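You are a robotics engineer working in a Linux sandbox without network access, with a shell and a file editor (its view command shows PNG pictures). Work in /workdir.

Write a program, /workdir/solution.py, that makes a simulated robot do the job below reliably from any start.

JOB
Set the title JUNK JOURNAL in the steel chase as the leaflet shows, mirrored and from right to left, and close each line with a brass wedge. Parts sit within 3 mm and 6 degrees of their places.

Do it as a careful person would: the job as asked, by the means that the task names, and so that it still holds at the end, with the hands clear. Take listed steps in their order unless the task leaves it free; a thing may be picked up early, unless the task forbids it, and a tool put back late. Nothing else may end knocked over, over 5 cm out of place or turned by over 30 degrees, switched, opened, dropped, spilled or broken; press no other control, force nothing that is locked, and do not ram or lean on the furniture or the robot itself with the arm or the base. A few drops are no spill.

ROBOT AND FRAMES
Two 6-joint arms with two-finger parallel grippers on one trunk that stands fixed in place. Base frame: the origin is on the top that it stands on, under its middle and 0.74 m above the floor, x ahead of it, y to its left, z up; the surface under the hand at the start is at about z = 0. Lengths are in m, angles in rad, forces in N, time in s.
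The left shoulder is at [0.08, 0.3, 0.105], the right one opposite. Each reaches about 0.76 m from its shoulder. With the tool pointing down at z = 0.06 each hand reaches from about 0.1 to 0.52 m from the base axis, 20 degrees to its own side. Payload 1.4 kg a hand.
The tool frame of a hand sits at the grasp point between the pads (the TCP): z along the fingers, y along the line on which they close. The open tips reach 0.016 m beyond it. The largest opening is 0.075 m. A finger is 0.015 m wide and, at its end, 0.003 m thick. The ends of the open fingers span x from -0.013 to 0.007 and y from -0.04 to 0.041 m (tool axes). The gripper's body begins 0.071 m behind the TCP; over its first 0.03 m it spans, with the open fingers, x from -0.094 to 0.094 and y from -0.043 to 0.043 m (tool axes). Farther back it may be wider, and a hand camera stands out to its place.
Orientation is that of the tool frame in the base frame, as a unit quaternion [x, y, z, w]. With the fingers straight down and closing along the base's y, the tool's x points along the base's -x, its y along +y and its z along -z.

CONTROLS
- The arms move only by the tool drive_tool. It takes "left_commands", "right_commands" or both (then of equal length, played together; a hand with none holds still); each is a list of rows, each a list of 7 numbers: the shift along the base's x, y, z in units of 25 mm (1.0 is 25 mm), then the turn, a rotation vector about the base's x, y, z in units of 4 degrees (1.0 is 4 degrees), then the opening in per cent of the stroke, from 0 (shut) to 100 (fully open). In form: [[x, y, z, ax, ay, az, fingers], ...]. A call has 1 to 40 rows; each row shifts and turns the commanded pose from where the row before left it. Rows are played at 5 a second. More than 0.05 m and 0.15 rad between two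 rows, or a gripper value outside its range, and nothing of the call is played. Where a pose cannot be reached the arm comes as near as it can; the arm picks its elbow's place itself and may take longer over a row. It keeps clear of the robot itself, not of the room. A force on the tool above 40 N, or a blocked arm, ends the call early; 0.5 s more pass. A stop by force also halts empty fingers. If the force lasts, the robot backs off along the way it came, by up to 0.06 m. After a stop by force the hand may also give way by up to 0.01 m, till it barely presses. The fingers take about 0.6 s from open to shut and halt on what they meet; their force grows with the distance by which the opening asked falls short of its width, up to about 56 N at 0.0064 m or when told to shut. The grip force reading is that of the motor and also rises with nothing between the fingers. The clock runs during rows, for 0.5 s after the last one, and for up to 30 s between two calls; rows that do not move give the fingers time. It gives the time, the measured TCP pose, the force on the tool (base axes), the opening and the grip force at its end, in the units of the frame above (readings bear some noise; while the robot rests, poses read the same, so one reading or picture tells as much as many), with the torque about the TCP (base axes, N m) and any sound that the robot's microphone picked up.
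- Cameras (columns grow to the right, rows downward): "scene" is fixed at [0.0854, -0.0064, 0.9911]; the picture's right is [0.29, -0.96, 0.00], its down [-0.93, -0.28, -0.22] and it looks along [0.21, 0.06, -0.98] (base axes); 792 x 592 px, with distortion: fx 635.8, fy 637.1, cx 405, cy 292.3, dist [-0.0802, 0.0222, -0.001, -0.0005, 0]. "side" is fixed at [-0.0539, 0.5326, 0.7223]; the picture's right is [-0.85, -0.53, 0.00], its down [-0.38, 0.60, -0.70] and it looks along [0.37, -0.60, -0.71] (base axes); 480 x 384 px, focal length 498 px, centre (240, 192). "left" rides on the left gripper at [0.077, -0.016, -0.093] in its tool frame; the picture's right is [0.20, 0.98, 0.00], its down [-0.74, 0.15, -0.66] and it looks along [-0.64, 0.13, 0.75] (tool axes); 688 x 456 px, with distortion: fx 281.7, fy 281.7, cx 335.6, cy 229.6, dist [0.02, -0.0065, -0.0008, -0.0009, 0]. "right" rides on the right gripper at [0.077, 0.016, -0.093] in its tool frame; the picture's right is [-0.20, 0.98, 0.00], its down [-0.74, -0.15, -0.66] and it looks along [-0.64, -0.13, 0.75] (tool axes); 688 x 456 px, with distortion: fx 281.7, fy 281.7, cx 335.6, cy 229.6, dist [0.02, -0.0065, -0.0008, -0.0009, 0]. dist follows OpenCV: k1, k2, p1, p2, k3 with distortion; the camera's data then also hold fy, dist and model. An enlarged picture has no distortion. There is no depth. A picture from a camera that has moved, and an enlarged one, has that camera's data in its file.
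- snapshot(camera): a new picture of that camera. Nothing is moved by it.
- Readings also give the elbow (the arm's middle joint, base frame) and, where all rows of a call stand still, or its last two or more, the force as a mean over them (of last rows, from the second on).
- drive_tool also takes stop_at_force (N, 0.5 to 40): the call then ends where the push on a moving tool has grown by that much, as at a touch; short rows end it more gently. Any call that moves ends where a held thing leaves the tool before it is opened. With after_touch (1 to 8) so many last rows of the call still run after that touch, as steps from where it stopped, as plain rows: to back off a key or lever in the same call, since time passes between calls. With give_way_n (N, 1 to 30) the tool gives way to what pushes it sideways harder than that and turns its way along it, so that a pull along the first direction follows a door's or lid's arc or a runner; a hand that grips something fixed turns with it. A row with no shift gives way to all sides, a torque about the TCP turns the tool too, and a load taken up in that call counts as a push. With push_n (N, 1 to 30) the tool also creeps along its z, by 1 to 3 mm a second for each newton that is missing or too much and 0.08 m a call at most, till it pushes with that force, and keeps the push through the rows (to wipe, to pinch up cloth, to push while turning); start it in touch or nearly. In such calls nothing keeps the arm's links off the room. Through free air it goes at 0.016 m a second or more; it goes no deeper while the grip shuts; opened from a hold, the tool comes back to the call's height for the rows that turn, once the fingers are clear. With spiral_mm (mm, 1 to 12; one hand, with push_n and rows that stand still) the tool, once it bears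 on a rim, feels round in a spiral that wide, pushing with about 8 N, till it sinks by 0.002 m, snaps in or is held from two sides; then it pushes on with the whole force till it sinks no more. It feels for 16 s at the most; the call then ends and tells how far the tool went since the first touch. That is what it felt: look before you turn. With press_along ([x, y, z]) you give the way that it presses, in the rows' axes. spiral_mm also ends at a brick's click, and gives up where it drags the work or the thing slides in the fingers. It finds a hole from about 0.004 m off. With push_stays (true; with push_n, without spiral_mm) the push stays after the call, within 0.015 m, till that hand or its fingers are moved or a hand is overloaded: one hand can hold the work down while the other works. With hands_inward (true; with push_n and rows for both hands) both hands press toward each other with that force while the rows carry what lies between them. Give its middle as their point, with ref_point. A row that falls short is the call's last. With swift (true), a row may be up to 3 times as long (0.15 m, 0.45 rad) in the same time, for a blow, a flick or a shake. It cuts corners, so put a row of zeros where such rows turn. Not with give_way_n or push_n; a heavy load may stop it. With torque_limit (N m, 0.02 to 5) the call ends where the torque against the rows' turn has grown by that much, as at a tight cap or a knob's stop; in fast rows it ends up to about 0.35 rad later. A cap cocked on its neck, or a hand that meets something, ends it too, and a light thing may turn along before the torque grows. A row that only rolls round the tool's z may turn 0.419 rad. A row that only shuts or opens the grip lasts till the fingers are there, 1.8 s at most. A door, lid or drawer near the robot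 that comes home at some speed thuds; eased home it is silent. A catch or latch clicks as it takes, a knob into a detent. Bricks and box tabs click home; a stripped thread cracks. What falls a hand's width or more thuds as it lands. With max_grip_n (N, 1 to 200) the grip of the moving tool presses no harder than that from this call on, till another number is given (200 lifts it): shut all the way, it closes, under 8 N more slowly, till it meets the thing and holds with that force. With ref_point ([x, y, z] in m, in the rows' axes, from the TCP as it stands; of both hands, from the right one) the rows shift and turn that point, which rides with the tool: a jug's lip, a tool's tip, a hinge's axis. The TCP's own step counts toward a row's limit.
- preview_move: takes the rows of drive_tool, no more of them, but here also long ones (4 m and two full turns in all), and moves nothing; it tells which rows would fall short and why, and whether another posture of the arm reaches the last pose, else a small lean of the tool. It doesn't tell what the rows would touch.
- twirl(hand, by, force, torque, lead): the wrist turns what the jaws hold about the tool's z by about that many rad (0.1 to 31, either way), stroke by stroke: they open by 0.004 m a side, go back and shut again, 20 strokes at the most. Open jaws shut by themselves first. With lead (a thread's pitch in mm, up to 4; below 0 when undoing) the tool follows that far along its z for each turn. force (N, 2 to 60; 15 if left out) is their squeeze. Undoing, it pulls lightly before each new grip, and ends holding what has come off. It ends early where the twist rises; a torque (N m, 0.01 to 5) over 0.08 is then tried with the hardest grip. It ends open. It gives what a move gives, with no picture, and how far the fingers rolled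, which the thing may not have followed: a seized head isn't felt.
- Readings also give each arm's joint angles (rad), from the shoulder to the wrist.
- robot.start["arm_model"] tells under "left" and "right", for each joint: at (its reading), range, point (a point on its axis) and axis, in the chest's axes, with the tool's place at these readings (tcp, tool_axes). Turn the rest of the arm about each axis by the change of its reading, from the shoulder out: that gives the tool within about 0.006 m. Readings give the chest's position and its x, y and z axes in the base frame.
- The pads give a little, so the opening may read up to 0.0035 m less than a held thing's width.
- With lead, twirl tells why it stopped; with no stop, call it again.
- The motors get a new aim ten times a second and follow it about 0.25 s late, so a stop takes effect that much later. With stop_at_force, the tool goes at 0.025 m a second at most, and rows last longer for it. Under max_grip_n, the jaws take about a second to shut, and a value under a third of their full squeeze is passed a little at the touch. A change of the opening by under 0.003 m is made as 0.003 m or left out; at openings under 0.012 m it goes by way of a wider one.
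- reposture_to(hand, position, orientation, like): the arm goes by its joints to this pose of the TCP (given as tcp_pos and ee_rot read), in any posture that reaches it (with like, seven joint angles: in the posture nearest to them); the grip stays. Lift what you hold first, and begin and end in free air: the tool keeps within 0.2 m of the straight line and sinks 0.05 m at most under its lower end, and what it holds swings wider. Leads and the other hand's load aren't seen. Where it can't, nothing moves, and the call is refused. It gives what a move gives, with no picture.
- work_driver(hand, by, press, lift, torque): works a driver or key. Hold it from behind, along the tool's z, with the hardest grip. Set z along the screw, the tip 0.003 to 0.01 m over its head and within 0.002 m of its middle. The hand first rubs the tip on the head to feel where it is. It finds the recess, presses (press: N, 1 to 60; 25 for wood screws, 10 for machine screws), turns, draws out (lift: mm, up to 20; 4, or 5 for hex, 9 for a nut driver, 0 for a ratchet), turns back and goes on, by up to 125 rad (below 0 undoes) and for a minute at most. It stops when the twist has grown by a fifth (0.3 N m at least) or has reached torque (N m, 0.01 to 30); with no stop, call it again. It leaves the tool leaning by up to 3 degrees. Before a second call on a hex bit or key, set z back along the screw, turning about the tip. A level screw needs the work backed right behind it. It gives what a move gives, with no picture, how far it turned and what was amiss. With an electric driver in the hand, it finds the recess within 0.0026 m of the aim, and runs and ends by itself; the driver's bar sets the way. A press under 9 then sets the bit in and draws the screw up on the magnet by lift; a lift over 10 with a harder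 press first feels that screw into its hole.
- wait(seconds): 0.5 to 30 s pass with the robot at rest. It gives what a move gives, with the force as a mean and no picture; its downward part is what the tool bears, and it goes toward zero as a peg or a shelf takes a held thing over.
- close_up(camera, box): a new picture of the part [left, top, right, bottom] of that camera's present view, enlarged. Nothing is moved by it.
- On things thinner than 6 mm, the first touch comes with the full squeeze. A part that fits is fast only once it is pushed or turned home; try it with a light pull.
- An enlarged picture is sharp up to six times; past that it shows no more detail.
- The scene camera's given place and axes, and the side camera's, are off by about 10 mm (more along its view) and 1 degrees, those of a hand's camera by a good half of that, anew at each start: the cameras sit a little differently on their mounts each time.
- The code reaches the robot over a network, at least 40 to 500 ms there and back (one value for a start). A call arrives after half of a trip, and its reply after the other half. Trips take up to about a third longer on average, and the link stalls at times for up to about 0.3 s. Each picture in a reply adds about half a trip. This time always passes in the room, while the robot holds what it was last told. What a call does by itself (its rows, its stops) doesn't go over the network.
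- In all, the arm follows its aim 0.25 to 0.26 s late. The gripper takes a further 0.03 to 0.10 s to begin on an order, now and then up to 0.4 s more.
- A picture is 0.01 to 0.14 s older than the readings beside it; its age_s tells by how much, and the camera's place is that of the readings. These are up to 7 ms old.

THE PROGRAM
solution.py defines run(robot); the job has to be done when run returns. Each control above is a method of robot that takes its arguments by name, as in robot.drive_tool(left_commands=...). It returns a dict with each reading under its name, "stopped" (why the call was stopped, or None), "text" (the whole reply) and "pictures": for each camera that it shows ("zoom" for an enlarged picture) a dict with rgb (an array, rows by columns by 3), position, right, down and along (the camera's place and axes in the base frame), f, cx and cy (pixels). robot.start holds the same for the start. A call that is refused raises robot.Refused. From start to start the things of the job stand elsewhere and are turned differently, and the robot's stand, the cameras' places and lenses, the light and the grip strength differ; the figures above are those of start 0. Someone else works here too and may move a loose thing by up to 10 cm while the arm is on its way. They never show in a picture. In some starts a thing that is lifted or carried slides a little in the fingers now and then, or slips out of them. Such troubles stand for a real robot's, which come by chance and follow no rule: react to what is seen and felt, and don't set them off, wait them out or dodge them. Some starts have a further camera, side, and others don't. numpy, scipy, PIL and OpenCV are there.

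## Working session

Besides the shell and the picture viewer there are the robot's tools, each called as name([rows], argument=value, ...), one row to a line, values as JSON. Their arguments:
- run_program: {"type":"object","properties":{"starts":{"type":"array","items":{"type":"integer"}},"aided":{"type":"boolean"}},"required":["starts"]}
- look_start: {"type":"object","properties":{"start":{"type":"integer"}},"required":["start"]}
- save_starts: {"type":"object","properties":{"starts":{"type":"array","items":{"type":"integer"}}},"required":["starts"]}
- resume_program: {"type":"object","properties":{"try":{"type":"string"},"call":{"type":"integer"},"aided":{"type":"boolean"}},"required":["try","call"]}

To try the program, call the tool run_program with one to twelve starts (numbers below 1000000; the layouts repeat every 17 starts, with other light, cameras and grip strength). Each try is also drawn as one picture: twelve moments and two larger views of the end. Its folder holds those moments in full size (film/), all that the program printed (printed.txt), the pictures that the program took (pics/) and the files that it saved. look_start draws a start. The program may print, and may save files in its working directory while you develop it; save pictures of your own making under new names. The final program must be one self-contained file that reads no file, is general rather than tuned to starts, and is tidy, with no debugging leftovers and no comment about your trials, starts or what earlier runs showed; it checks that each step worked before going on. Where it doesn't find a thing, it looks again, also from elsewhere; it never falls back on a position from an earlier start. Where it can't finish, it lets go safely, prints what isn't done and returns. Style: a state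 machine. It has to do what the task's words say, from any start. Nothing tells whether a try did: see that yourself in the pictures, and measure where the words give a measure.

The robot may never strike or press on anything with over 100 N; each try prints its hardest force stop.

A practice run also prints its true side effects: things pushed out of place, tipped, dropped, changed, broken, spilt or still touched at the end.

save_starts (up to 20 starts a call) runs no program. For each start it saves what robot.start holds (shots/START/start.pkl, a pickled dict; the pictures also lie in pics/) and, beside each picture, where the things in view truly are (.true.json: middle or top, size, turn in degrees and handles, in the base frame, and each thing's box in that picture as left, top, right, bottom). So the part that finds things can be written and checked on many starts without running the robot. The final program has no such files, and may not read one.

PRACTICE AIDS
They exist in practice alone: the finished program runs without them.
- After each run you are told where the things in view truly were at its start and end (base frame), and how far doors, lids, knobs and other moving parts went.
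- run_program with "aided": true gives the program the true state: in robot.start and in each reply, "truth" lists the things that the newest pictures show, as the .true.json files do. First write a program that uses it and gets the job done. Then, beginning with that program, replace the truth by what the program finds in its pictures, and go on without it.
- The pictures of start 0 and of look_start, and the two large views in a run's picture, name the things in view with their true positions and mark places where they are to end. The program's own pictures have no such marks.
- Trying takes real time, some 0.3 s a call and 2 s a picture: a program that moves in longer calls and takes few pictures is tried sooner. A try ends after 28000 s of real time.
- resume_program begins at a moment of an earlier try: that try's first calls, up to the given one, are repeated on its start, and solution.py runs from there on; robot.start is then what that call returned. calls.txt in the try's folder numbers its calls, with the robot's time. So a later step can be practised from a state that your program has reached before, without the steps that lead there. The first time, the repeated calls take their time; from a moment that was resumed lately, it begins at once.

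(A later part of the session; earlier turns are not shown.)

run_program(starts=[182,190,191,192,193,194,195,196], aided=true)

```text
start 182: the program ran to its end; ended at 2150 s after 1133 calls; force stops 0; side effects: none; picture: runs/036_start182/film.png
truly, at the start (base frame, m): type chase middle [0.353, 0.062, 0.008], turned -77.0 degrees; letter j block middle [0.328, -0.294, 0.012], turned -43.0 degrees; letter u block middle [0.171, 0.213, 0.012], turned 74.0 degrees; letter n block middle [0.454, -0.255, 0.012], turned -174.0 degrees; letter k block middle [0.463, -0.162, 0.012], turned 47.0 degrees; brass wedge middle [0.082, -0.146, 0.011], turned -38.0 degrees; letter j block middle [0.31, 0.237, 0.012], turned 167.0 degrees; letter o block middle [0.49, -0.02, 0.012], turned 164.0 degrees; letter u block middle [0.487, 0.093, 0.012], turned 77.0 degrees; letter r block middle [0.244, 0.249, 0.012], turned 75.0 degrees; letter n block middle [0.499, -0.079, 0.012], turned -123.0 degrees; letter a block middle [0.378, -0.199, 0.012], turned 145.0 degrees; letter l block middle [0.506, 0.249, 0.012], turned -75.0 degrees; brass wedge middle [0.267, -0.195, 0.011], turned -121.0 degrees; purple ticket pack middle [0.257, 0.395, 0.007], turned -87.0 degrees; green ticket pack middle [0.257, 0.469, 0.007], turned -94.0 degrees
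truly, at the end (base frame, m): type chase middle [0.353, 0.062, 0.008], turned -77.0 degrees; letter j block middle [0.34, -0.014, 0.019], turned -77.0 degrees; letter u block middle [0.387, 0.048, 0.019], turned -77.0 degrees; letter n block middle [0.382, 0.068, 0.019], turned -77.0 degrees; letter k block middle [0.377, 0.09, 0.019], turned -77.0 degrees; brass wedge middle [0.373, 0.107, 0.018], turned -77.0 degrees; letter j block middle [0.391, 0.031, 0.019], turned -77.0 degrees; letter o block middle [0.336, 0.005, 0.019], turned 103.0 degrees; letter u block middle [0.33, 0.026, 0.019], turned -77.0 degrees; letter r block middle [0.326, 0.045, 0.019], turned -77.0 degrees; letter n block middle [0.322, 0.064, 0.019], turned -77.0 degrees; letter a block middle [0.316, 0.087, 0.019], turned -77.0 degrees; letter l block middle [0.311, 0.108, 0.019], turned -77.0 degrees; brass wedge middle [0.307, 0.124, 0.018], turned -77.0 degrees; music section middle [0.05, -0.562, 0.013], turned -89.0 degrees; page rest middle [0.12, -0.562, 0.006], turned -90.0 degrees
approach: J isn't where it was seen
test drop mid N
carry: test drop
test drop mid U
carry: test drop
approach: U isn't where it was seen
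test drop ontop A
carry: test drop
test drop over W
line_up: test drop
lower: the part doesn't enter the slot
Both lines are set and wedged.
robot time 2149 cpu 250 pics 422 calls 1133

start 190: the program ran to its end; ended at 1726 s after 1113 calls; force stops 0; side effects: none; picture: runs/036_start190/film.png
truly, at the start (base frame, m): type chase middle [0.353, -0.095, 0.008], turned -91.0 degrees; letter j block middle [0.34, 0.071, 0.012], turned 49.0 degrees; letter u block middle [0.368, -0.25, 0.012], turned 128.0 degrees; letter n block middle [0.39, -0.305, 0.012], turned 42.0 degrees; letter k block middle [0.477, -0.084, 0.012], turned 111.0 degrees; brass wedge middle [0.266, -0.387, 0.011], turned 153.0 degrees; letter j block middle [0.556, 0.072, 0.012], turned 72.0 degrees; letter o block middle [0.475, -0.333, 0.012], turned 75.0 degrees; letter u block middle [0.295, 0.146, 0.012], turned -121.0 degrees; letter r block middle [0.177, -0.065, 0.012], turned -33.0 degrees; letter n block middle [0.476, -0.269, 0.012], turned -178.0 degrees; letter a block middle [0.488, -0.13, 0.012], turned -14.0 degrees; letter l block middle [0.178, -0.117, 0.012], turned 89.0 degrees; brass wedge middle [0.238, -0.164, 0.011], turned -53.0 degrees; ticket rack middle [0.377, 0.43, 0.023], turned -90.0 degrees; green ticket pack middle [0.257, 0.319, 0.007], turned -94.0 degrees
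truly, at the end (base frame, m): type chase middle [0.353, -0.095, 0.008], turned -91.0 degrees; letter j block middle [0.382, -0.135, 0.019], turned -91.0 degrees; letter u block middle [0.323, -0.124, 0.019], turned -91.0 degrees; letter n block middle [0.383, -0.096, 0.019], turned 89.0 degrees; letter k block middle [0.384, -0.075, 0.019], turned -91.0 degrees; brass wedge middle [0.385, -0.056, 0.018], turned -92.0 degrees; letter j block middle [0.321, -0.165, 0.019], turned -91.0 degrees; letter o block middle [0.322, -0.145, 0.019], turned 89.0 degrees; letter u block middle [0.383, -0.117, 0.019], turned -91.0 degrees; letter r block middle [0.323, -0.105, 0.019], turned -91.0 degrees; letter n block middle [0.323, -0.085, 0.019], turned 89.0 degrees; letter a block middle [0.324, -0.061, 0.019], turned -91.0 degrees; letter l block middle [0.324, -0.039, 0.019], turned -92.0 degrees; brass wedge middle [0.325, -0.023, 0.018], turned 88.0 degrees; marbled section middle [0.05, -0.624, 0.013], turned -89.0 degrees; moth section middle [0.19, -0.624, 0.013], turned -91.0 degrees
test drop mid U
carry: test drop
test drop mid W
carry: test drop
test drop ontop N
carry: test drop
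inspect: a part doesn't sit in its place
Both lines are set and wedged.
robot time 1726 cpu 304 pics 493 calls 1113

start 191: the program ran to its end; ended at 1438 s after 932 calls; force stops 0; side effects: none; picture: runs/036_start191/film.png
truly, at the start (base frame, m): type chase middle [0.39, -0.335, 0.008], turned -99.0 degrees; letter j block middle [0.249, -0.427, 0.012], turned 143.0 degrees; letter u block middle [0.239, -0.165, 0.012], turned -177.0 degrees; letter n block middle [0.156, -0.481, 0.012], turned -109.0 degrees; letter k block middle [0.218, -0.474, 0.012], turned -54.0 degrees; brass wedge middle [0.402, -0.568, 0.011], turned -148.0 degrees; letter j block middle [0.098, -0.142, 0.012], turned 95.0 degrees; letter o block middle [0.24, -0.38, 0.012], turned 45.0 degrees; letter u block middle [0.442, -0.085, 0.012], turned -111.0 degrees; letter r block middle [0.495, -0.208, 0.012], turned -8.0 degrees; letter n block middle [0.455, -0.505, 0.012], turned -39.0 degrees; letter a block middle [0.274, -0.577, 0.012], turned -99.0 degrees; letter l block middle [0.319, -0.191, 0.012], turned -115.0 degrees; brass wedge middle [0.382, -0.477, 0.011], turned -104.0 degrees; ticket rack middle [0.377, 0.23, 0.023], turned -90.0 degrees; keeper bar middle [0.48, 0.23, 0.011], turned -88.0 degrees
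truly, at the end (base frame, m): type chase middle [0.39, -0.335, 0.008], turned -99.0 degrees; letter j block middle [0.413, -0.378, 0.019], turned -99.0 degrees; letter u block middle [0.416, -0.361, 0.019], turned -99.0 degrees; letter n block middle [0.419, -0.34, 0.019], turned 81.0 degrees; letter k block middle [0.422, -0.319, 0.019], turned -99.0 degrees; brass wedge middle [0.371, -0.26, 0.018], turned 80.0 degrees; letter j block middle [0.349, -0.4, 0.019], turned -99.0 degrees; letter o block middle [0.352, -0.381, 0.019], turned -99.0 degrees; letter u block middle [0.355, -0.359, 0.019], turned -99.0 degrees; letter r block middle [0.358, -0.341, 0.019], turned -99.0 degrees; letter n block middle [0.361, -0.321, 0.019], turned -99.0 degrees; letter a block middle [0.365, -0.298, 0.019], turned -99.0 degrees; letter l block middle [0.368, -0.277, 0.019], turned -99.0 degrees; brass wedge middle [0.425, -0.301, 0.018], turned 79.0 degrees; orange ticket pack middle [0.257, 0.341, 0.007], turned -83.0 degrees; marbled section middle [0.05, -0.824, 0.013], turned -89.0 degrees
test drop ontop U
carry: test drop
test drop mid K
carry: test drop
test drop mid W
carry: test drop
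test drop ontop O
carry: test drop
inspect: a part doesn't sit in its place
set_down: stopped in row 6 (right hand): the held thing left the tool; the commanded pose is now the measured one
Both lines are set and wedged.
robot time 1438 cpu 256 pics 408 calls 932

start 192: the program ran to its end; ended at 1565 s after 807 calls; force stops 0; side effects: none; picture: runs/036_start192/film.png
truly, at the start (base frame, m): type chase middle [0.368, -0.001, 0.008], turned -88.0 degrees; letter j block middle [0.104, -0.047, 0.012], turned 118.0 degrees; letter u block middle [0.316, 0.158, 0.012], turned -113.0 degrees; letter n block middle [0.484, -0.028, 0.012], turned -96.0 degrees; letter k block middle [0.276, 0.217, 0.012], turned -41.0 degrees; brass wedge middle [0.252, -0.173, 0.011], turned 99.0 degrees; letter j block middle [0.256, 0.036, 0.012], turned -44.0 degrees; letter o block middle [0.502, 0.092, 0.012], turned -102.0 degrees; letter u block middle [0.443, 0.242, 0.012], turned -61.0 degrees; letter r block middle [0.268, 0.115, 0.012], turned 71.0 degrees; letter n block middle [0.412, -0.201, 0.012], turned -48.0 degrees; letter a block middle [0.502, -0.122, 0.012], turned 73.0 degrees; letter l block middle [0.251, -0.072, 0.012], turned 0.0 degrees; brass wedge middle [0.35, -0.174, 0.011], turned 45.0 degrees; purple ticket pack middle [0.257, 0.395, 0.007], turned -87.0 degrees; green ticket pack middle [0.257, 0.469, 0.007], turned -94.0 degrees
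truly, at the end (base frame, m): type chase middle [0.368, -0.001, 0.008], turned -88.0 degrees; letter j block middle [0.34, -0.073, 0.019], turned -88.0 degrees; letter u block middle [0.398, -0.022, 0.019], turned -88.0 degrees; letter n block middle [0.338, 0.007, 0.019], turned -88.0 degrees; letter k block middle [0.397, 0.022, 0.019], turned -89.0 degrees; brass wedge middle [0.396, 0.04, 0.018], turned 92.0 degrees; letter j block middle [0.399, -0.04, 0.019], turned -88.0 degrees; letter o block middle [0.34, -0.053, 0.019], turned -88.0 degrees; letter u block middle [0.339, -0.032, 0.019], turned -88.0 degrees; letter r block middle [0.338, -0.013, 0.019], turned -88.0 degrees; letter n block middle [0.398, -0.001, 0.019], turned 92.0 degrees; letter a block middle [0.337, 0.03, 0.019], turned -88.0 degrees; letter l block middle [0.336, 0.051, 0.019], turned -88.0 degrees; brass wedge middle [0.335, 0.067, 0.018], turned -88.0 degrees; page rest middle [0.12, -0.562, 0.006], turned -90.0 degrees; music section middle [0.05, -0.562, 0.013], turned -89.0 degrees
carry: out of reach
test drop ontop W
carry: test drop
inspect: a part doesn't sit in its place
lower: the part doesn't enter the slot
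slide_home: the part has shifted in the fingers
Both lines are set and wedged.
robot time 1565 cpu 198 pics 345 calls 807

start 193: the program ran to its end; ended at 1649 s after 1002 calls; force stops 0; side effects: none; picture: runs/036_start193/film.png
truly, at the start (base frame, m): type chase middle [0.45, -0.019, 0.008], turned 89.0 degrees; letter j block middle [0.279, -0.032, 0.012], turned -129.0 degrees; letter u block middle [0.359, 0.162, 0.012], turned 40.0 degrees; letter n block middle [0.466, -0.2, 0.012], turned -5.0 degrees; letter k block middle [0.292, 0.166, 0.012], turned -24.0 degrees; brass wedge middle [0.252, -0.17, 0.011], turned 158.0 degrees; letter j block middle [0.418, 0.263, 0.012], turned 169.0 degrees; letter o block middle [0.322, -0.022, 0.012], turned -180.0 degrees; letter u block middle [0.27, 0.259, 0.012], turned 122.0 degrees; letter r block middle [0.417, 0.172, 0.012], turned -109.0 degrees; letter n block middle [0.341, 0.031, 0.012], turned -124.0 degrees; letter a block middle [0.366, -0.209, 0.012], turned -7.0 degrees; letter l block middle [0.188, -0.151, 0.012], turned -19.0 degrees; brass wedge middle [0.302, -0.074, 0.011], turned 115.0 degrees; purple ticket pack middle [0.257, 0.345, 0.007], turned -87.0 degrees; green ticket pack middle [0.257, 0.419, 0.007], turned -94.0 degrees
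truly, at the end (base frame, m): type chase middle [0.45, -0.019, 0.008], turned 89.0 degrees; letter j block middle [0.482, 0.051, 0.019], turned 89.0 degrees; letter u block middle [0.481, 0.01, 0.019], turned 89.0 degrees; letter n block middle [0.481, -0.029, 0.019], turned 89.0 degrees; letter k block middle [0.42, -0.04, 0.019], turned 89.0 degrees; brass wedge middle [0.42, -0.058, 0.018], turned 89.0 degrees; letter j block middle [0.421, 0.02, 0.019], turned 89.0 degrees; letter o block middle [0.481, 0.032, 0.019], turned 89.0 degrees; letter u block middle [0.421, 0.002, 0.019], turned 89.0 degrees; letter r block middle [0.48, -0.009, 0.019], turned 89.0 degrees; letter n block middle [0.421, -0.019, 0.019], turned -91.0 degrees; letter a block middle [0.48, -0.052, 0.019], turned 89.0 degrees; letter l block middle [0.48, -0.073, 0.019], turned 89.0 degrees; brass wedge middle [0.48, -0.089, 0.018], turned -90.0 degrees; marbled section middle [0.05, -0.524, 0.013], turned -89.0 degrees; music section middle [0.05, -0.612, 0.013], turned -89.0 degrees
test drop over U
line_up: test drop
test drop ontop W
carry: test drop
inspect: a part doesn't sit in its place
approach: W isn't where it was seen
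test drop mid O
carry: test drop
grasp: the fingers don't come down beside N
Both lines are set and wedged.
robot time 1649 cpu 320 pics 500 calls 1002

start 194: the program ran to its end; ended at 1325 s after 810 calls; force stops 0; side effects: none; picture: runs/036_start194/film.png
truly, at the start (base frame, m): type chase middle [0.378, -0.246, 0.008], turned -89.0 degrees; letter j block middle [0.358, -0.45, 0.012], turned 164.0 degrees; letter u block middle [0.309, -0.028, 0.012], turned 159.0 degrees; letter n block middle [0.257, -0.239, 0.012], turned -143.0 degrees; letter k block middle [0.506, -0.125, 0.012], turned -65.0 degrees; brass wedge middle [0.249, -0.539, 0.011], turned 101.0 degrees; letter j block middle [0.494, -0.252, 0.012], turned -46.0 degrees; letter o block middle [0.484, -0.196, 0.012], turned 67.0 degrees; letter u block middle [0.278, -0.163, 0.012], turned 28.0 degrees; letter r block middle [0.374, 0.014, 0.012], turned -105.0 degrees; letter n block middle [0.303, -0.398, 0.012], turned -77.0 degrees; letter a block middle [0.145, -0.375, 0.012], turned -107.0 degrees; letter l block middle [0.474, 0.005, 0.012], turned -160.0 degrees; brass wedge middle [0.24, -0.401, 0.011], turned 2.0 degrees; ticket rack middle [0.377, 0.33, 0.023], turned -90.0 degrees; keeper bar middle [0.48, 0.33, 0.011], turned -88.0 degrees
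truly, at the end (base frame, m): type chase middle [0.378, -0.246, 0.008], turned -89.0 degrees; letter j block middle [0.409, -0.285, 0.019], turned -89.0 degrees; letter u block middle [0.408, -0.267, 0.019], turned -89.0 degrees; letter n block middle [0.408, -0.246, 0.019], turned -89.0 degrees; letter k block middle [0.407, -0.225, 0.019], turned -89.0 degrees; brass wedge middle [0.346, -0.176, 0.018], turned -90.0 degrees; letter j block middle [0.349, -0.317, 0.019], turned -89.0 degrees; letter o block middle [0.348, -0.298, 0.019], turned 91.0 degrees; letter u block middle [0.348, -0.276, 0.019], turned -89.0 degrees; letter r block middle [0.348, -0.257, 0.019], turned -89.0 degrees; letter n block middle [0.348, -0.237, 0.019], turned 91.0 degrees; letter a block middle [0.347, -0.214, 0.019], turned -89.0 degrees; letter l block middle [0.346, -0.193, 0.019], turned -89.0 degrees; brass wedge middle [0.407, -0.206, 0.018], turned 91.0 degrees; marbled section middle [0.05, -0.724, 0.013], turned -89.0 degrees; orange ticket pack middle [0.257, 0.441, 0.007], turned -83.0 degrees
approach: J isn't where it was seen
test drop over J
line_up: test drop
test drop mid W
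carry: test drop
lower: the part doesn't enter the slot
test drop over U
line_up: test drop
Both lines are set and wedged.
robot time 1325 cpu 196 pics 345 calls 810

start 195: the program ran to its end; ended at 1799 s after 1111 calls; force stops 0; side effects: none; picture: runs/036_start195/film.png
truly, at the start (base frame, m): type chase middle [0.332, -0.027, 0.008], turned -89.0 degrees; letter j block middle [0.342, -0.201, 0.012], turned 11.0 degrees; letter u block middle [0.394, 0.233, 0.012], turned 81.0 degrees; letter n block middle [0.408, -0.198, 0.012], turned -74.0 degrees; letter k block middle [0.194, 0.147, 0.012], turned -113.0 degrees; brass wedge middle [0.098, -0.022, 0.011], turned -179.0 degrees; letter j block middle [0.429, 0.018, 0.012], turned -18.0 degrees; letter o block middle [0.427, -0.266, 0.012], turned -15.0 degrees; letter u block middle [0.229, -0.113, 0.012], turned -17.0 degrees; letter r block middle [0.433, 0.116, 0.012], turned -10.0 degrees; letter n block middle [0.302, 0.133, 0.012], turned -36.0 degrees; letter a block middle [0.159, -0.122, 0.012], turned 102.0 degrees; letter l block middle [0.194, 0.09, 0.012], turned 5.0 degrees; brass wedge middle [0.227, -0.2, 0.011], turned -166.0 degrees; keeper bar middle [0.43, 0.58, 0.011], turned -88.0 degrees; ticket rack middle [0.327, 0.58, 0.023], turned -90.0 degrees
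truly, at the end (base frame, m): type chase middle [0.332, -0.027, 0.008], turned -89.0 degrees; letter j block middle [0.304, -0.099, 0.019], turned -89.0 degrees; letter u block middle [0.303, -0.058, 0.019], turned -89.0 degrees; letter n block middle [0.362, -0.027, 0.019], turned -89.0 degrees; letter k block middle [0.362, -0.006, 0.019], turned -89.0 degrees; brass wedge middle [0.301, 0.044, 0.018], turned -89.0 degrees; letter j block middle [0.363, -0.066, 0.019], turned -89.0 degrees; letter o block middle [0.303, -0.079, 0.019], turned 91.0 degrees; letter u block middle [0.363, -0.048, 0.019], turned -89.0 degrees; letter r block middle [0.303, -0.039, 0.019], turned -89.0 degrees; letter n block middle [0.302, -0.019, 0.019], turned -89.0 degrees; letter a block middle [0.301, 0.004, 0.019], turned -89.0 degrees; letter l block middle [0.301, 0.026, 0.019], turned -88.0 degrees; brass wedge middle [0.361, 0.012, 0.018], turned 93.0 degrees; page rest middle [0.07, -0.562, 0.006], turned -90.0 degrees; music section middle [0.0, -0.562, 0.013], turned -89.0 degrees
test drop mid J
carry: test drop
test drop mid W
carry: test drop
test drop over O
line_up: test drop
approach: L isn't where it was seen
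Both lines are set and wedged.
robot time 1799 cpu 468 pics 541 calls 1111

start 196: the program ran to its end; ended at 1594 s after 983 calls; force stops 0; side effects: none; picture: runs/036_start196/film.png
truly, at the start (base frame, m): type chase middle [0.381, -0.413, 0.008], turned -88.0 degrees; letter j block middle [0.292, -0.636, 0.012], turned 50.0 degrees; letter u block middle [0.363, -0.565, 0.012], turned -89.0 degrees; letter n block middle [0.488, -0.582, 0.012], turned -55.0 degrees; letter k block middle [0.317, -0.234, 0.012], turned 16.0 degrees; brass wedge middle [0.212, -0.634, 0.011], turned -47.0 degrees; letter j block middle [0.278, -0.152, 0.012], turned -15.0 degrees; letter o block middle [0.3, -0.707, 0.012], turned -101.0 degrees; letter u block middle [0.494, -0.414, 0.012], turned -123.0 degrees; letter r block middle [0.501, -0.299, 0.012], turned 167.0 degrees; letter n block middle [0.205, -0.522, 0.012], turned -108.0 degrees; letter a block middle [0.256, -0.403, 0.012], turned -64.0 degrees; letter l block middle [0.467, -0.184, 0.012], turned -16.0 degrees; brass wedge middle [0.156, -0.585, 0.011], turned 59.0 degrees; orange ticket pack middle [0.257, 0.241, 0.007], turned -83.0 degrees; ticket rack middle [0.377, 0.13, 0.023], turned -90.0 degrees
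truly, at the end (base frame, m): type chase middle [0.381, -0.413, 0.008], turned -88.0 degrees; letter j block middle [0.412, -0.451, 0.019], turned -88.0 degrees; letter u block middle [0.411, -0.433, 0.019], turned -88.0 degrees; letter n block middle [0.351, -0.404, 0.019], turned -89.0 degrees; letter k block middle [0.41, -0.391, 0.019], turned -88.0 degrees; brass wedge middle [0.349, -0.343, 0.018], turned 93.0 degrees; letter j block middle [0.353, -0.485, 0.019], turned -88.0 degrees; letter o block middle [0.352, -0.465, 0.019], turned -88.0 degrees; letter u block middle [0.352, -0.444, 0.019], turned -88.0 degrees; letter r block middle [0.351, -0.425, 0.019], turned -88.0 degrees; letter n block middle [0.411, -0.412, 0.019], turned 92.0 degrees; letter a block middle [0.35, -0.38, 0.019], turned -88.0 degrees; letter l block middle [0.349, -0.359, 0.019], turned -86.0 degrees; brass wedge middle [0.41, -0.373, 0.018], turned -89.0 degrees; orange ticket pack middle [0.257, 0.241, 0.007], turned -83.0 degrees; marbled section middle [0.05, -0.924, 0.013], turned -89.0 degrees
test drop ontop N
carry: test drop
inspect: a part doesn't sit in its place
carry: stopped in row 12 (right hand): the held thing left the tool; the commanded pose is now the measured one
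inspect: a part doesn't sit in its place
test drop ontop R
carry: test drop
inspect: a part doesn't sit in its place
test drop ontop A
carry: test drop
approach: A isn't where it was seen
test drop over W
line_up: test drop
Both lines are set and wedged.
robot time 1594 cpu 285 pics 395 calls 983
```

```bash
cd /workdir; cat src/60_plan.py; grep -n -B14 -A8 "out of reach" runs/036_start192/log.txt | cut -c1-200
```

```text
# ---------------------------------------------------------------- planning

HAND_DOWN = pose(turn=Y * np.pi)
HALF_TURN = pose(turn=Z * np.pi)
GRASP_DEPTH = 11.5 * MM
ASIDE = -4 * MM
LEAFLET_SLOPE = 0.6
HAND_CLEARANCE = 18 * MM
BULK = np.vstack([HAND_BODY, *both_fingers(FINGER_ROOT, 40 * MM)])
# The turns that lay a part on its foot, on each of its four sides, and on its face,
# and how often it has to be tipped from there to stand on its foot.
RESTS = [pose(turn=turn * np.pi / 2) for turn in (0 * X, X, -X, Y, -Y, 2 * Y)]
TIPS = [0, 1, 1, 1, 1, 2]

# `hold` is the tool's pose in the part's frame, and `start` the part's pose that it is meant for.
Plan = namedtuple("Plan", "cost arm part start hold width opening goal is_final")
COST = attrgetter("cost")


def resting(kind, rest):
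    """A part's pose when it lies like that at the origin of a level surface, and the box around it."""
    size = SHAPES[kind].size
    box = np.abs(rest[:3, :3]) @ size
    return pose(Z * box[2] / 2) @ rest @ pose(-Z * size[2] / 2), box


@dataclass(eq=False)
class Place:
    """A part's place in the chase's frame. Letters enter beside it and are pushed against their neighbour."""
    kind: str
    line: Line
    T: np.ndarray

    @property
    def entry(self):
        return 0.4 * MM if self.kind == WEDGE else ASIDE

    @property
    def push(self):
        return -0.5 * MM if self.kind == WEDGE else 2 * MM

    def fits(self, T, slack=1.0):
        """Whether a part at T sits well. The slot's head stops a line before it is too far that way."""
        return is_within(six_of(inv(self.T @ pose(X * 0.7 * MM)) @ T), 2.3 * slack, 2, 1.5 * slack, 4, 4, 4.5)


@dataclass(eq=False)
class Part:
    """A letter or a wedge. If it is vague, T is an upright stand-in for a pose that is of no use."""
    kind: str
    T: np.ndarray
    is_vague: bool = False

    @property
    def shape(self):
        return SHAPES[self.kind]

    @property
    def box(self):
        return self.T, self.shape.size

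    @property
    def centre(self):
        return centre_of(self.T)

    @property
    def twins(self):
        """The poses in which the part looks as it does."""
        return [self.T, self.T @ HALF_TURN] if self.kind in SYMMETRIC else [self.T]

    def is_like(self, other):
        """Whether this is the same part, allowing for cameras that disagree about its place."""
        return self.kind == other.kind and any(
            is_within(six_of(inv(other.T) @ T), 40, 40, 40, 10, 10, 10) for T in self.twins)

    @property
    def rest(self):
        return int(np.argmax([rest[2, :3] @ self.T[2, :3] for rest in RESTS]))

    @property
    def up(self):
        """The way that its top side faces."""
        return self.T[:3, :3] @ RESTS[self.rest][2, :3]


def places_of(line):
    """The parts' places in the chase's frame: side by side, the line centred in its slot."""
    kinds, gap = line.text + WEDGE, 0.35 * MM
    edge = (sum(WIDTH[kind] + gap for kind in kinds) - gap) / 2
    for kind in kinds:
        yield Place(kind, line, pose([edge - WIDTH[kind] / 2, line.y, FLOOR]))
        edge -= WIDTH[kind] + gap


PLACES = [place for line in LINES for place in places_of(line)]


def raised(T, height):
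    return pose(Z * height) @ T


def lowest(T, points):
    return carry(T, points)[:, 2].min()


def pad_below(T, level):
    """The corners of the piece of a pad that is lower than a level, for the tool pose T."""
    pad = carry(T, PAD)
    cuts = [a + (b - a) * np.clip((level - a[2]) / max(b[2] - a[2], 1e-6), 0, 0.4)
            for a, b in (pad[[1, 2]], pad[[0, 3]])]
    return np.array([pad[0], pad[1], *cuts])


def holds_for(kind, rest):
    """Tool poses on a resting part: (hold, the width between the pads, cost, fit for the chase)."""
    lying, box = resting(kind, RESTS[rest])
    leans = range(-30, 31, 10) if rest == 0 else range(-60, 61, 10)
    depths = [GRASP_DEPTH] if rest == 0 else [GRASP_DEPTH + 4 * MM, GRASP_DEPTH - 4 * MM]
    for quarter, lean, depth in product(range(4), leans, depths):
        hold = pose(turn=Z * quarter * np.pi / 2) @ HAND_DOWN @ pose(turn=Y * lean * DEG)
        top = BODY if rest == 0 else box[2]
        hold[2, 3] = max(top - depth, 3 * MM) - lowest(hold, PAD)
        along = quarter % 2
        pad = pad_below(hold, top)[:, along]
        tip = pad[:2].mean()
        hold[along, 3] = -(tip + pad.mean()) / 2
        for_chase = rest == 0 and along == 0
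        if for_chase:
            hold[0, 3] = min(hold[0, 3], box[0] / 2 - pad.max() - 1.2 * MM)
        off_centre = abs(hold[along, 3] + tip) / box[along]
        cost = (3 if rest == 0 else 0.5) * (lean * DEG) ** 2 + 4 * max(0, off_centre - 0.15)
        yield inv(lying) @ hold, box[1 - along], cost + (depth < GRASP_DEPTH), for_chase


def release_for(kind, hold, rest):
    """The pose at the origin, and its cost, in which a held part is let go so that it comes to lie like that.

    The hand can't lean far enough to tip a part by a right angle, so the part may drop the last bit."""
    lying, _ = resting(kind, RESTS[rest])
    axis = (lying @ hold)[:3, 1]
    for tilt in (0, 10, -10, 20, -20) if abs(axis[2]) < 0.1 else ():
        T = pose(turn=axis * tilt * DEG) @ lying
        T = raised(T, -lowest(T, corners_of(SHAPES[kind].size)))
        if lowest(T @ hold, BULK) > HAND_CLEARANCE and lowest(T @ hold, PAD) > 2 * MM:
            return T, 0.05 * abs(tilt)
    return None, np.inf


def is_pinched(hold, shape):
    """Whether the tips of the pads lie on a part's side."""
    tip = carry(hold, PAD[:2].mean(axis=0) - 2 * MM * Z)
    return np.all(np.abs(tip - Z * BODY / 2) < shape.size / 2 + 3 * MM)


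def distance_to_box(points, T, size):
    """How far points lie beside a box; those above it count as far away."""
    local = carry(inv(T), points) - Z * size[2] / 2
    beside = np.abs(local) - size / 2
    distance = norm(np.maximum(beside, 0), axis=1) + np.minimum(beside.max(axis=1), 0)
    top = carry(T, Z * size[2] / 2)[2] + np.abs(T[2, :3]) @ size / 2
    return np.min(distance[points[:, 2] < top + 1 * MM], initial=1)


def is_crowded(T, boxes):
    """Whether the body of the hand would come near one of the boxes."""
    low = carry(T, BULK) - 8 * MM * Z
    return low[:, 2].min() < 2 * BODY and any(distance_to_box(low, *box) < 0.03 for box in boxes)


class Planner:
    """Chooses grasps and paths that keep the hands off the leaflets, the posts and other things."""
    FAR_EDGE = 0.47

    def __init__(self, arms):
        self.arms = arms
        self.posts = [(np.zeros(2), 0.055, 0.07), (np.zeros(2), 0.03, 0.3)]
        self.posts += [(arm.chain.points[0, :2], 0.058, 0.17) for arm in arms]
        self.snags = []

    def is_snagged(self, arm, T):
        """Whether something has gone wrong before in much the same pose of this arm."""
        return any(other is arm and is_near(T[:3, 3], [snag[:3, 3]], 20 * MM)
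                   and np.sum(T[:3, :3] * snag[:3, :3]) > 1 + 2 * np.cos(8 * DEG)
                   for other, snag in self.snags)

    def room(self, arm, T, far_edge):
        """The hand's least distance from the leaflets and posts, and the way that leads off them."""
        wrist = carry(T, arm.chain.wrist_in_tool)
        outward = unit((wrist - arm.chain.points[0]) * [1, 1, 0])
        points = np.vstack([carry(T, np.r_[BULK, PAD]), wrist + 0.09 * outward - 0.03 * Z])
        gaps = [(np.min(far_edge + LEAFLET_SLOPE * points[:, 2] - points[:, 0]), -X)]
        for centre, radius, height in self.posts:
            away = points[points[:, 2] < height, :2] - centre
            if len(away):
                gaps.append((norm(away, axis=1).min() - radius, np.r_[unit(T[:2, 3] - centre), 0]))
        return min(gaps, key=lambda gap: gap[0])

    def above(self, T):
        """The tool pose over T from which it is safe to travel with a part in the hand."""
        return raised(T, max(0, TRAVEL_HEIGHT - lowest(T, np.r_[BULK, PAD])))

    def stance(self, arm, angle):
        """An easy pose of the hand, with the arm swung outward by an angle."""
        swivel = arm.chain.points[0] * [1, 1, 0]
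        return pose(swivel, Z * np.sign(swivel[1]) * angle) @ pose([0.24, 0, 0.13]) @ HAND_DOWN

    def cost(self, arm, T, is_at_thing=True):
        """How awkward a tool pose is; infinite if it can't be taken. No leaflet stands where a thing lies."""
        if lowest(T, BULK) < HAND_CLEARANCE or lowest(T, PAD) < 2 * MM or self.is_snagged(arm, T):
            return np.inf
        postures = [arm.solve(T), arm.solve(self.above(T))]
        if any(joints is None for joints in postures):
            return np.inf
        slack = min(min(arm.chain.slack(joints), arm.chain.bend(joints) / 2 - 0.17) for joints in postures)
        gap, _ = self.room(arm, T, max(self.FAR_EDGE, is_at_thing * (T[0, 3] + 0.035)))
        if slack < 0.05 or gap < -8 * MM:
            return np.inf
        return 6 * max(0, 0.15 - slack) + 100 * max(0, 15 * MM - gap)

    @staticmethod
    def has_room(arm, T, boxes):
        """Whether the hand can take the pose T without coming near the table or one of the boxes."""
        is_high = lowest(T, BULK) > HAND_CLEARANCE / 2 and lowest(T, PAD) > 0
        return is_high and not is_crowded(T, boxes) and arm.solve(T) is not None

    def can_set(self, arm, shape, goal, hold):
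        """Whether a part that is held like that can be set, clear of the rim and of its neighbour."""
        overhang = pad_below(hold, BODY)[:, 0].max() - shape.size[0] / 2
        is_clear = overhang < 3.5 * MM and lowest(hold, PAD) > RIM - FLOOR - MM
        return is_clear and arm.solve(goal @ hold) is not None

    @staticmethod
    def opening_for(T, width, boxes):
        """The widest opening with which the fingers come down beside other things, and the grasp's cost."""
        if is_crowded(T, boxes):
            return width, np.inf
        pad = pad_below(T, lowest(T, PAD) + 15 * MM)
        outline = carry(inv(T), np.vstack([trace(pad, 3 * MM)[0], pad]))
        boxes = [box for box in boxes if norm(box[0][:2, 3] - T[:2, 3]) < 0.06 + norm(box[1]) / 2]

        def gap(play):
            fingers = np.vstack([np.vstack(both_fingers(outline + Y * thick, width + 2 * play))
                                 for thick in (0, 5 * MM)])
            return min((distance_to_box(carry(T, fingers), *box) for box in boxes), default=1)

        play = next((play for play in (8 * MM, 6 * MM, 4 * MM) if gap(play) > play / 2), 2.5 * MM)
        pinches_neighbour = gap(-2 * MM) < 0
        return width + 2 * play, 50 * (8 * MM - play) + 600 * max(0, MM - gap(play)) + 2 * pinches_neighbour

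    def plans(self, part, goal, boxes, spots, is_due):
        """Ways to bring a part to its goal, or else to a spot from which it is easier to do."""
        picks = []
        for arm, start in product(self.arms, part.twins):
            for hold, width, cost, for_chase in holds_for(part.kind, Part(part.kind, start).rest):
                cost += self.cost(arm, start @ hold) + 0.02 * norm(six_of(inv(start) @ goal)[3:])
                if cost < np.inf:
                    span = 42 * MM if part.is_vague else width
                    opening, squeeze = self.opening_for(start @ hold, span, boxes)
                    cost += squeeze
                    picks.append(Plan(cost, arm, part, start, hold, width, opening, goal, for_chase))
        plans = [pick._replace(cost=pick.cost + self.cost(pick.arm, goal @ pick.hold))
                 for pick in picks if pick.is_final and is_due and not part.is_vague]
        if min((plan.cost for plan in plans), default=np.inf) > 2.5:
            plans += self.detours(part, picks, goal, boxes, spots)
        return [plan for plan in plans if plan.cost < np.inf]

    def next_holds(self, kind, rest, goal):
        """The best few (cost, arm, hold) with which a part that lies like that is brought further."""
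        options = []
        for arm, (hold, _, cost, for_chase) in product(self.arms, holds_for(kind, rest)):
            if for_chase:
                options.append((cost + self.cost(arm, goal @ hold), arm, hold))
            elif rest:
                better = [other for other in range(6) if TIPS[other] < TIPS[rest]]
                cost += min(release_for(kind, hold, other)[1] for other in better)
                options.append((cost + 4 * TIPS[rest], arm, hold))
        return sorted(options, key=lambda option: option[0])[:8 if rest else 4]

    def detours(self, part, picks, goal, boxes, spots):
        """Plans that put the part down again: turned, nearer to an arm, or tipped toward upright."""
        for rest in (rest for rest in range(6) if TIPS[rest] <= TIPS[part.rest]):
            lying, _ = resting(part.kind, RESTS[rest])
            releases = ((pick, *release_for(part.kind, pick.hold, rest)) for pick in picks)
            able = sorted((pick._replace(cost=pick.cost + cost, goal=T, is_final=False)
                           for pick, T, cost in releases if pick.cost + cost < np.inf), key=COST)
            holds = self.next_holds(part.kind, rest, goal) if able else []
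            for spot, yaw in product(spots, np.arange(12) * 30 * DEG):
                stop = pose(spot, Z * yaw)
                onward = min((cost + self.cost(arm, stop @ lying @ hold) for cost, arm, hold in holds),
                             default=np.inf)
                onward += 2.5 + 2 * (norm(spot - part.T[:3, 3]) + norm(spot - goal[:3, 3]))
                for pick in able[:8] if onward < np.inf else ():
                    tool = stop @ pick.goal @ pick.hold
                    cost = pick.cost + onward + self.cost(pick.arm, tool)
                    if cost < np.inf and not is_crowded(tool, boxes):
                        yield pick._replace(cost=cost, goal=stop @ pick.goal)

    def viewpoints(self, arm, point, count):
        """Up to `count` tool poses from which the hand's camera sees a point, from all round it."""
        found = []
        for yaw in np.arange(12) * 30 * DEG:
            options = []
            for lean, distance in product((0, 15, -15, 30, 45), (0.11, 0.15, 0.2, 0.27)):
                T = pose(point, Z * yaw) @ HAND_DOWN @ pose(turn=Y * lean * DEG) @ pose(-Z * distance)
                if lowest(T, np.r_[BULK, PAD]) > TRAVEL_HEIGHT + 20 * MM:
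                    options.append((self.cost(arm, T, False) + 10 * distance + abs(lean) * DEG, T))
            cost, T = min(options, key=lambda option: option[0])
            if cost < 3.6:
                found.append(T)
        found.sort(key=lambda T: arm.solve(T)[5])
        return [found[round(k)] for k in np.linspace(0, len(found) - 1, min(count, len(found)))]

    def route(self, arm, T):
        """Waypoints from where the arm is to T, bent around whatever the plain way would come near."""
        path = arm.ramp(arm.joints, arm.reach(T), 20 * MM)
        waypoints = []
        for k, joints in enumerate(path[:-1]):
            between = arm.chain.forward(joints + arm.calibration.offsets(arm.side))
            gap, way = self.room(arm, between, self.FAR_EDGE)
            freedom = min(k + 1, len(path) - 1 - k) * 25 * MM
            bent = arm.solve(self.above(pose(way * np.clip(15 * MM - gap, 0, freedom)) @ between))
            waypoints.append(joints if bent is None else bent)
        waypoints.append(path[-1])
        return waypoints

395- 599.8    pic 146 approach O 0.94/1.00 call 327
396- 599.8 part [ 501.9   79.5   -1.5   -0.9   -0.3 -103.8] hold err [ -8.8 -11.4 -56.4  -1.6   0.6  -1.7] TRUE  o  [0.502, 0.092, 0.012] yaw -102.0 tilt 0
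397- 599.8 == grasp 6 left cpu 73 call 327
398- 603.4    move err [ 0.6 -1.2  6.3 -0.4 -0.2  0.3] F [-0.7  0.9 -0.1]
399- 609.5    settle err [-0.3 -1.5  1.6  0.1 -0.4  0.3] F [-0.2 -0.1 -0.7]
400- 609.5    pic 147 grasp O 0.84/1.00 call 330
401- 609.5 part [ 502.7   79.9   -0.6   -1.2   -0.6 -103.5] hold err [-2.6 -0.6 -0.2  0.1  0.   0.5] TRUE  o  [0.502, 0.092, 0.012] yaw -102.0 tilt 0
402- 614.0    settle err [ 0.8 -1.8  2.8 -0.5 -0.2  0.4] F [ 0.8  0.3 -0.8]
403- 614.0    pic 148 grasp O 0.83/1.00 call 332
404- 614.0 part [ 502.9   80.    -0.3   -1.3   -0.8 -103.5] hold err [-2.4  1.1 -1.8 -0.4 -0.   0.4] TRUE  o  [0.502, 0.092, 0.012] yaw -102.0 tilt 0
405- 618.5    settle err [ 0.1 -0.1  0.7  0.   0.1 -0.1] F [-0.8  0.8 -1.1]
406- 618.5    pic 149 grasp O 0.83/1.00 call 334
407- 618.5 part [ 503.    80.    -0.7   -1.2   -0.3 -103.6] hold err [-0.3 -0.  -0.9 -0.3 -0.2 -0.1] TRUE  o  [0.502, 0.092, 0.012] yaw -102.0 tilt 0
408- 621.0    grip 24.4 force 59.1
409: 621.0 PRINT carry: out of reach
410- 621.0 == recover 6 left cpu 73 call 335
411- 622.7    grip 24.4 force 59.2
412- 622.7 == carry 6 left cpu 73 call 336
413- 625.1    move err [ 0.8  0.5 -5.   0.1 -0.  -0.2] F [ 0.1  0.9 -0.6]
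414- 632.4    settle err [-0.4  0.6 -1.5  0.2  0.1 -0.2] F [-0.9  0.6  0. ]
415- 632.4    pic 150 carry C 0.97/0.43 J 0.88/0.54 call 342
416- 632.4 chase True [366.9 -10.1   0.9   0.   -0.1 -90. ] ekf [366.5 -10.4 -90.1] off [ 27.5   3.3  -5.6 -22.3   7.8   8.4]
417- 632.4 held [ 0.3 -0.2  0.9  0.   0.1 -0. ] kept 0.65/0.70 best 0.65  open 24.4 TRUE  o  [0.339, -0.047, 0.05] yaw -88.0 tilt 2
```

```bash
cd /workdir; cat src/40_chain.py; cat runs/036_start192/calls.txt | sed -n 60,100p | cut -c1-200
```

```text
# ---------------------------------------------------------------- the arm's geometry

JOINTS = [0, 1, 3, 4, 5, 6]

# The hand in its tool frame. A finger is a flat plate with a chisel tip; it widens toward -x, and
# the camera looks at it from +x. Its y is counted from the pad.
PAD = np.array([(6.3, 0, 16), (-6.7, 0, 15.5), (-43.2, 0, -40), (6.3, 0, -40)]) * MM
FINGER_BACK = np.array([(6.6, 3, 15), (6.8, 7.6, -11.5), (6.7, 20.7, -43)]) * MM
FINGER_ROOT = np.array([(7, 0, -66), (7, 26, -66), (7, 26, -53), (-57, 26, -66), (-57, 0, -66)]) * MM
HAND_BODY = np.array([(-92, 45, -71), (-92, -45, -71), (8, 50, -66), (8, -50, -66), (94, 28, -90),
                      (94, -28, -90), (78, 28, -76), (78, -28, -76), (45, 0, -88)]) * MM
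FULL_OPENING = 75 * MM


def both_fingers(points, opening):
    return [(points + Y * opening / 2) * [1, sign, 1] for sign in (1, -1)]


class FingerShape:
    """The outline of the fully open fingers as their camera sees it."""
    cue, grain, level = "brightness", 1 * MM, 0

    def __init__(self):
        pieces = []
        for corners, bright, spacing in ((PAD[:3], -Y, 2.5 * MM), (FINGER_BACK, Y, 2 * MM),
                                         ([PAD[0], PAD[0] + Y * 2.4 * MM], Z, 0.4 * MM)):
            for finger, sign in zip(both_fingers(np.array(corners), FULL_OPENING), (1, -1)):
                points, along = trace(finger, spacing, closed=False)
                pieces.append((points, along, np.tile(bright * [1, sign, 1], (len(points), 1))))
        self.edges = Outline(*stack(pieces))

    def outline(self, eye):
        return self.edges


FINGERS = FingerShape()


def turned(axis, angle):
    return cv2.Rodrigues(axis * angle)[0]


def cross(a, b):
    return np.array([a[1] * b[2] - a[2] * b[1], a[2] * b[0] - a[0] * b[2], a[0] * b[1] - a[1] * b[0]])


def angle_about(axis, u, v):
    return np.arctan2(axis @ cross(u, v), u @ v - (axis @ u) * (axis @ v))


class Chain:
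    """Kinematics of an arm: a swivel, three parallel hinges, and two wrist axes that meet."""

    def __init__(self, model, chest):
        self.home = np.array(model["at"])[JOINTS]
        self.low, self.high = np.array(model["range"])[JOINTS].T
        self.points = np.array(model["point"])[JOINTS] + chest
        self.axes = unit(np.array(model["axis"], float)[JOINTS])
        self.tool = pose(np.array(model["tcp"]) + chest)
        self.tool[:3, :3] = Rotation.from_matrix(np.array(model["tool_axes"]).T).as_matrix()
        self.wrist = self.points[5] + self.axes[5] * (self.axes[5] @ (self.points[4] - self.points[5]))
        self.wrist_in_tool = carry(inv(self.tool), self.wrist)
        self.bent = angle_about(self.axes[1], *np.diff(self.points[1:4], axis=0))

    def forward(self, joints):
        T = np.eye(4)
        for axis, point, angle in zip(self.axes, self.points, joints - self.home):
            step = pose(turn=axis * angle)
            step[:3, 3] = point - step[:3, :3] @ point
            T = T @ step
        return T @ self.tool

    def inverse(self, T):
        """The joint angles for a tool pose, limits aside; None if it is too far away."""
        swivel, hinge, _, _, bend, roll = self.axes
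        foot, shoulder, elbow, knuckle = self.points[:4]
        wrist = carry(T, self.wrist_in_tool) - foot
        first = angle_about(swivel, self.wrist - foot, wrist)
        back = turned(swivel, -first)
        wrist, rest = back @ wrist + foot, back @ T[:3, :3] @ self.tool[:3, :3].T
        pitch = angle_about(hinge, bend, cross(hinge, rest @ roll) * (bend @ cross(hinge, roll)))
        rest = turned(hinge, -pitch) @ rest
        fifth = angle_about(bend, roll, rest @ roll)
        sixth = angle_about(roll, bend, turned(bend, -fifth) @ rest @ bend)
        span = wrist - turned(hinge, pitch) @ (self.wrist - knuckle) - shoulder
        upper, fore = elbow - shoulder, knuckle - elbow
        cosine = (span @ span - upper @ upper - fore @ fore) / (2 * norm(upper) * norm(fore))
        if abs(cosine) > 0.98:
            return None
        third = np.copysign(np.arccos(cosine), self.bent) - self.bent
        second = angle_about(hinge, upper + turned(hinge, third) @ fore, span)
        joints = self.home + [first, second, third, pitch - second - third, fifth, sixth]
        middle = (self.low + self.high) / 2
        return middle + wrap(joints - middle)

    def bend(self, joints):
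        """How far the elbow is from straight."""
        return abs(self.bent + joints[2] - self.home[2])

    def slack(self, joints):
        return np.min(np.minimum(joints - self.low, self.high - joints))

60 91.2 s close_up
61 92.6 s close_up
62 93.9 s close_up
63 95.4 s close_up
64 96.8 s close_up
65 98.2 s close_up
66 99.7 s close_up
67 101.0 s close_up
68 102.4 s close_up
69 103.8 s close_up
70 105.2 s close_up
71 106.5 s close_up
72 107.7 s close_up
73 109.0 s close_up
74 110.3 s close_up
75 111.6 s preview_move
76 113.7 s drive_tool
77 114.0 s preview_move
78 116.1 s drive_tool
79 116.4 s close_up
80 117.1 s snapshot
81 117.7 s close_up
82 119.0 s close_up
83 120.2 s close_up
84 121.3 s close_up
85 122.5 s close_up
86 123.8 s close_up
87 124.9 s close_up
88 126.1 s close_up
89 127.3 s close_up
90 128.6 s close_up
91 129.8 s close_up
92 131.0 s close_up
93 132.2 s close_up
94 133.4 s close_up
95 134.7 s close_up
96 135.9 s close_up
97 137.1 s close_up
98 137.8 s snapshot
99 138.4 s close_up
100 139.8 s preview_move
```

```bash
cd /workdir; grep -H TODO runs/036_start192/log.txt runs/035_start175/log.txt; grep -l "out of reach" runs/03[3]*/printed.txt runs/026*/printed.txt; grep -n -B32 -A22 "slide_home: the part has shifted" runs/036_start192/log.txt | cut -c1-190
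```

```text
runs/036_start192/log.txt:   0.0 TODO {6: 'mid', 0: 'ontop', 12: 'ontop'}
runs/035_start175/log.txt:   0.0 TODO {0: 'mid', 8: 'mid', 4: 'mid'}
runs/026_start140/printed.txt
runs/026_start146/printed.txt
runs/026_start149/printed.txt
1101-1445.7 chase True [366.  -11.2   0.6   0.6   0.5 -90.1] ekf [366.6 -11.3 -90.1] off [-30.5   4.3  13.8  43.9  10.5 -20.1]
1102-1445.7 held [ 0.   0.3 -0.4 -0.   0.9  0. ] kept 0.56/0.61 best 0.56  open 24.4 TRUE wed [0.337, 0.071, 0.062] yaw -88.0 tilt 1
1103-1445.7    pic 322 carry hW 0.56/0.61 call 753
1104-1445.7 == line_up 12 right cpu 189 call 753
1105-1454.2    settle err [ 0.1  0.5  0.2  0.  -0.2 -0.1] F [ 1.2 -0.8 -0.5]
1106-1454.2 held [ 0.   0.3 -0.4 -0.   0.9  0. ] kept 0.28/0.31 TRUE wed [0.335, 0.068, 0.029] yaw -88.0 tilt 3
1107-1454.2    pic 323 line_up A 0.88/0.66 C 0.99/0.18 call 755
1108-1454.2 seating [-73.4 -30.6  20.1  -0.    0.3   0.2] aim [-71.  -30.5  19.5]
1109-1458.5    settle err [ 0.1  1.5  1.8  0.1 -0.3 -0.2] F [ 0.5  0.1 -0.1]
1110-1458.5 held [ 0.   0.3 -0.4 -0.   0.9  0. ] kept 0.29/0.32 TRUE wed [0.336, 0.068, 0.03] yaw -88.0 tilt 3
1111-1458.5    pic 324 line_up A 0.91/0.66 C 0.99/0.18 call 757
1112-1458.5 seating [-72.8 -30.3  21.    0.1   0.5   0.3] aim [-71.  -30.5  19.5]
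1113-1462.9    settle err [ 0.8  0.4  1.1 -0.  -0.4  0. ] F [-2.  -1.5 -1.8]
1114-1462.9 held [ 0.   0.3 -0.4 -0.   0.9  0. ] kept 0.15/0.23 TRUE wed [0.336, 0.067, 0.03] yaw -88.0 tilt 2
1115-1462.9    pic 325 line_up A 0.84/0.68 C 0.99/0.18 call 759
1116-1462.9 seating [-72.1 -29.8  20.8  -0.    0.5   0.1] aim [-71.  -30.5  19.5]
1117-1467.2    settle err [ 0.5  1.8  0.6  0.2 -0.3 -0.1] F [1.  0.8 0.1]
1118-1467.2 held [ 0.   0.3 -0.4 -0.   0.9  0. ] kept 0.10/0.23 TRUE wed [0.337, 0.067, 0.029] yaw -88.0 tilt 2
1119-1467.2    pic 326 line_up A 0.88/0.68 L 0.77/0.54 call 761
1120-1467.2 seating [-72.1 -29.2  19.9   0.2   0.3  -0.1] aim [-71.  -30.5  19.5]
1121-1471.6    settle err [ 0.2  0.4  0.4 -0.1 -0.2  0.1] F [-0.7 -0.7 -0.6]
1122-1471.6 held [ 0.   0.3 -0.4 -0.   0.9  0. ] kept 0.16/0.25 TRUE wed [0.335, 0.067, 0.029] yaw -88.0 tilt 2
1123-1471.6    pic 327 line_up A 0.83/0.68 C 0.95/0.18 call 763
1124-1471.6 seating [-71.8 -30.8  20.2  -0.3   0.2  -0.1] aim [-71.  -30.5  19.5]
1125-1471.6 == lower 12 right cpu 190 call 763
1126-1477.2    settle err [ 1.   0.1  2.5  0.2 -0.1  0. ] F [-0.5 -0.7 -0.4]
1127-1477.2 held [ 0.   0.3 -0.4 -0.   0.9  0. ] kept 0.00/0.19 TRUE  l  [0.336, 0.051, 0.019] yaw -88.0 tilt 0
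1128-1477.2    pic 328 lower A 0.77/0.72 C 0.96/0.19 call 765
1129-1477.2 seating [-72.4 -30.    9.7   0.3   0.2   0.1] aim [-71.8 -30.5   7. ]
1130-1477.2 == slide_home 12 right cpu 190 call 765
1131-1481.9    settle err [-0.2  0.8  3.4  0.1 -0.3 -0. ] F [-1.3 -0.2  1.3]
1132-1481.9 held [ 0.   0.3 -0.4 -0.   0.9  0. ] kept 0.25/0.31 TRUE  l  [0.336, 0.051, 0.019] yaw -88.0 tilt 0
1133:1481.9 PRINT slide_home: the part has shifted in the fingers
1134-1481.9    pic 329 slide_home hW 0.25/0.31 call 767
1135-1481.9 == recover 12 right cpu 190 call 767
1136-1484.1    grip 24.4 force 58.4
1137-1484.1 == carry 12 right cpu 190 call 768
1138-1486.3    move err [ 1.1 -1.4  0.7 -0.1 -0.1  0.1] F [-0.6 -0.5 -1.2]
1139-1491.4    settle err [ 0.7 -1.6 -1.1  0.2  0.3  0.2] F [-0.8 -1.9 -1. ]
1140-1491.4    pic 330 carry L 0.90/0.48 C 0.88/0.33 call 774
1141-1491.4 chase True [366.4 -11.3   0.4   0.7  -0.5 -90.2] ekf [366.4 -11.4 -90.1] off [-30.8   4.6  14.   44.3  10.  -20.3]
1142-1491.4 held [ 0.6  0.2  2.4  0.  -1.2 -0. ] kept 0.24/0.61 best 0.75 SLIP [ 0.5 -0.1  2.8  0.  -2.2 -0. ] open 24.4 TRUE wed [0.338, 0.069, 0.059] yaw -88.0 tilt 2
1143-1491.4    pic 331 carry hW 0.75/0.64 call 775
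1144-1491.4 == line_up 12 right cpu 192 call 775
1145-1501.3    settle err [-1.5 -0.5 -1.  -0.4  0.3 -0.2] F [-1.1 -1.3 -1. ]
1146-1501.3 held [ 0.6  0.2  2.4  0.  -1.2 -0. ] kept 0.95/0.35 TRUE wed [0.334, 0.067, 0.029] yaw -88.0 tilt 1
1147-1501.3    pic 332 line_up hW 0.95/0.35 A 0.85/0.68 call 777
1148-1501.3 seating [-72.1 -31.4  18.7  -0.5  -0.    0.1] aim [-71.  -30.5  19.5]
1149-1505.8    settle err [ 0.2  1.4 -0.6  0.  -0.2 -0.1] F [ 0.8  1.4 -0.3]
1150-1505.8 held [ 0.6  0.2  2.4  0.  -1.2 -0. ] kept 1.00/0.30 TRUE wed [0.335, 0.067, 0.029] yaw -88.0 tilt 1
1151-1505.8    pic 333 line_up hW 1.00/0.30 A 0.81/0.68 call 779
1152-1505.8 seating [-72.  -30.1  18.9  -0.2   0.3  -0. ] aim [-71.  -30.5  19.5]
1153-1505.8 == lower 12 right cpu 193 call 779
1154-1511.2    settle err [ 0.   0.8  3.1  0.1 -0.3  0. ] F [-1.6 -0.8 -1.5]
1155-1511.2 held [ 0.6  0.2  2.4  0.  -1.2 -0. ] kept 0.84/0.29 TRUE wed [0.335, 0.068, 0.021] yaw -88.0 tilt 2
```

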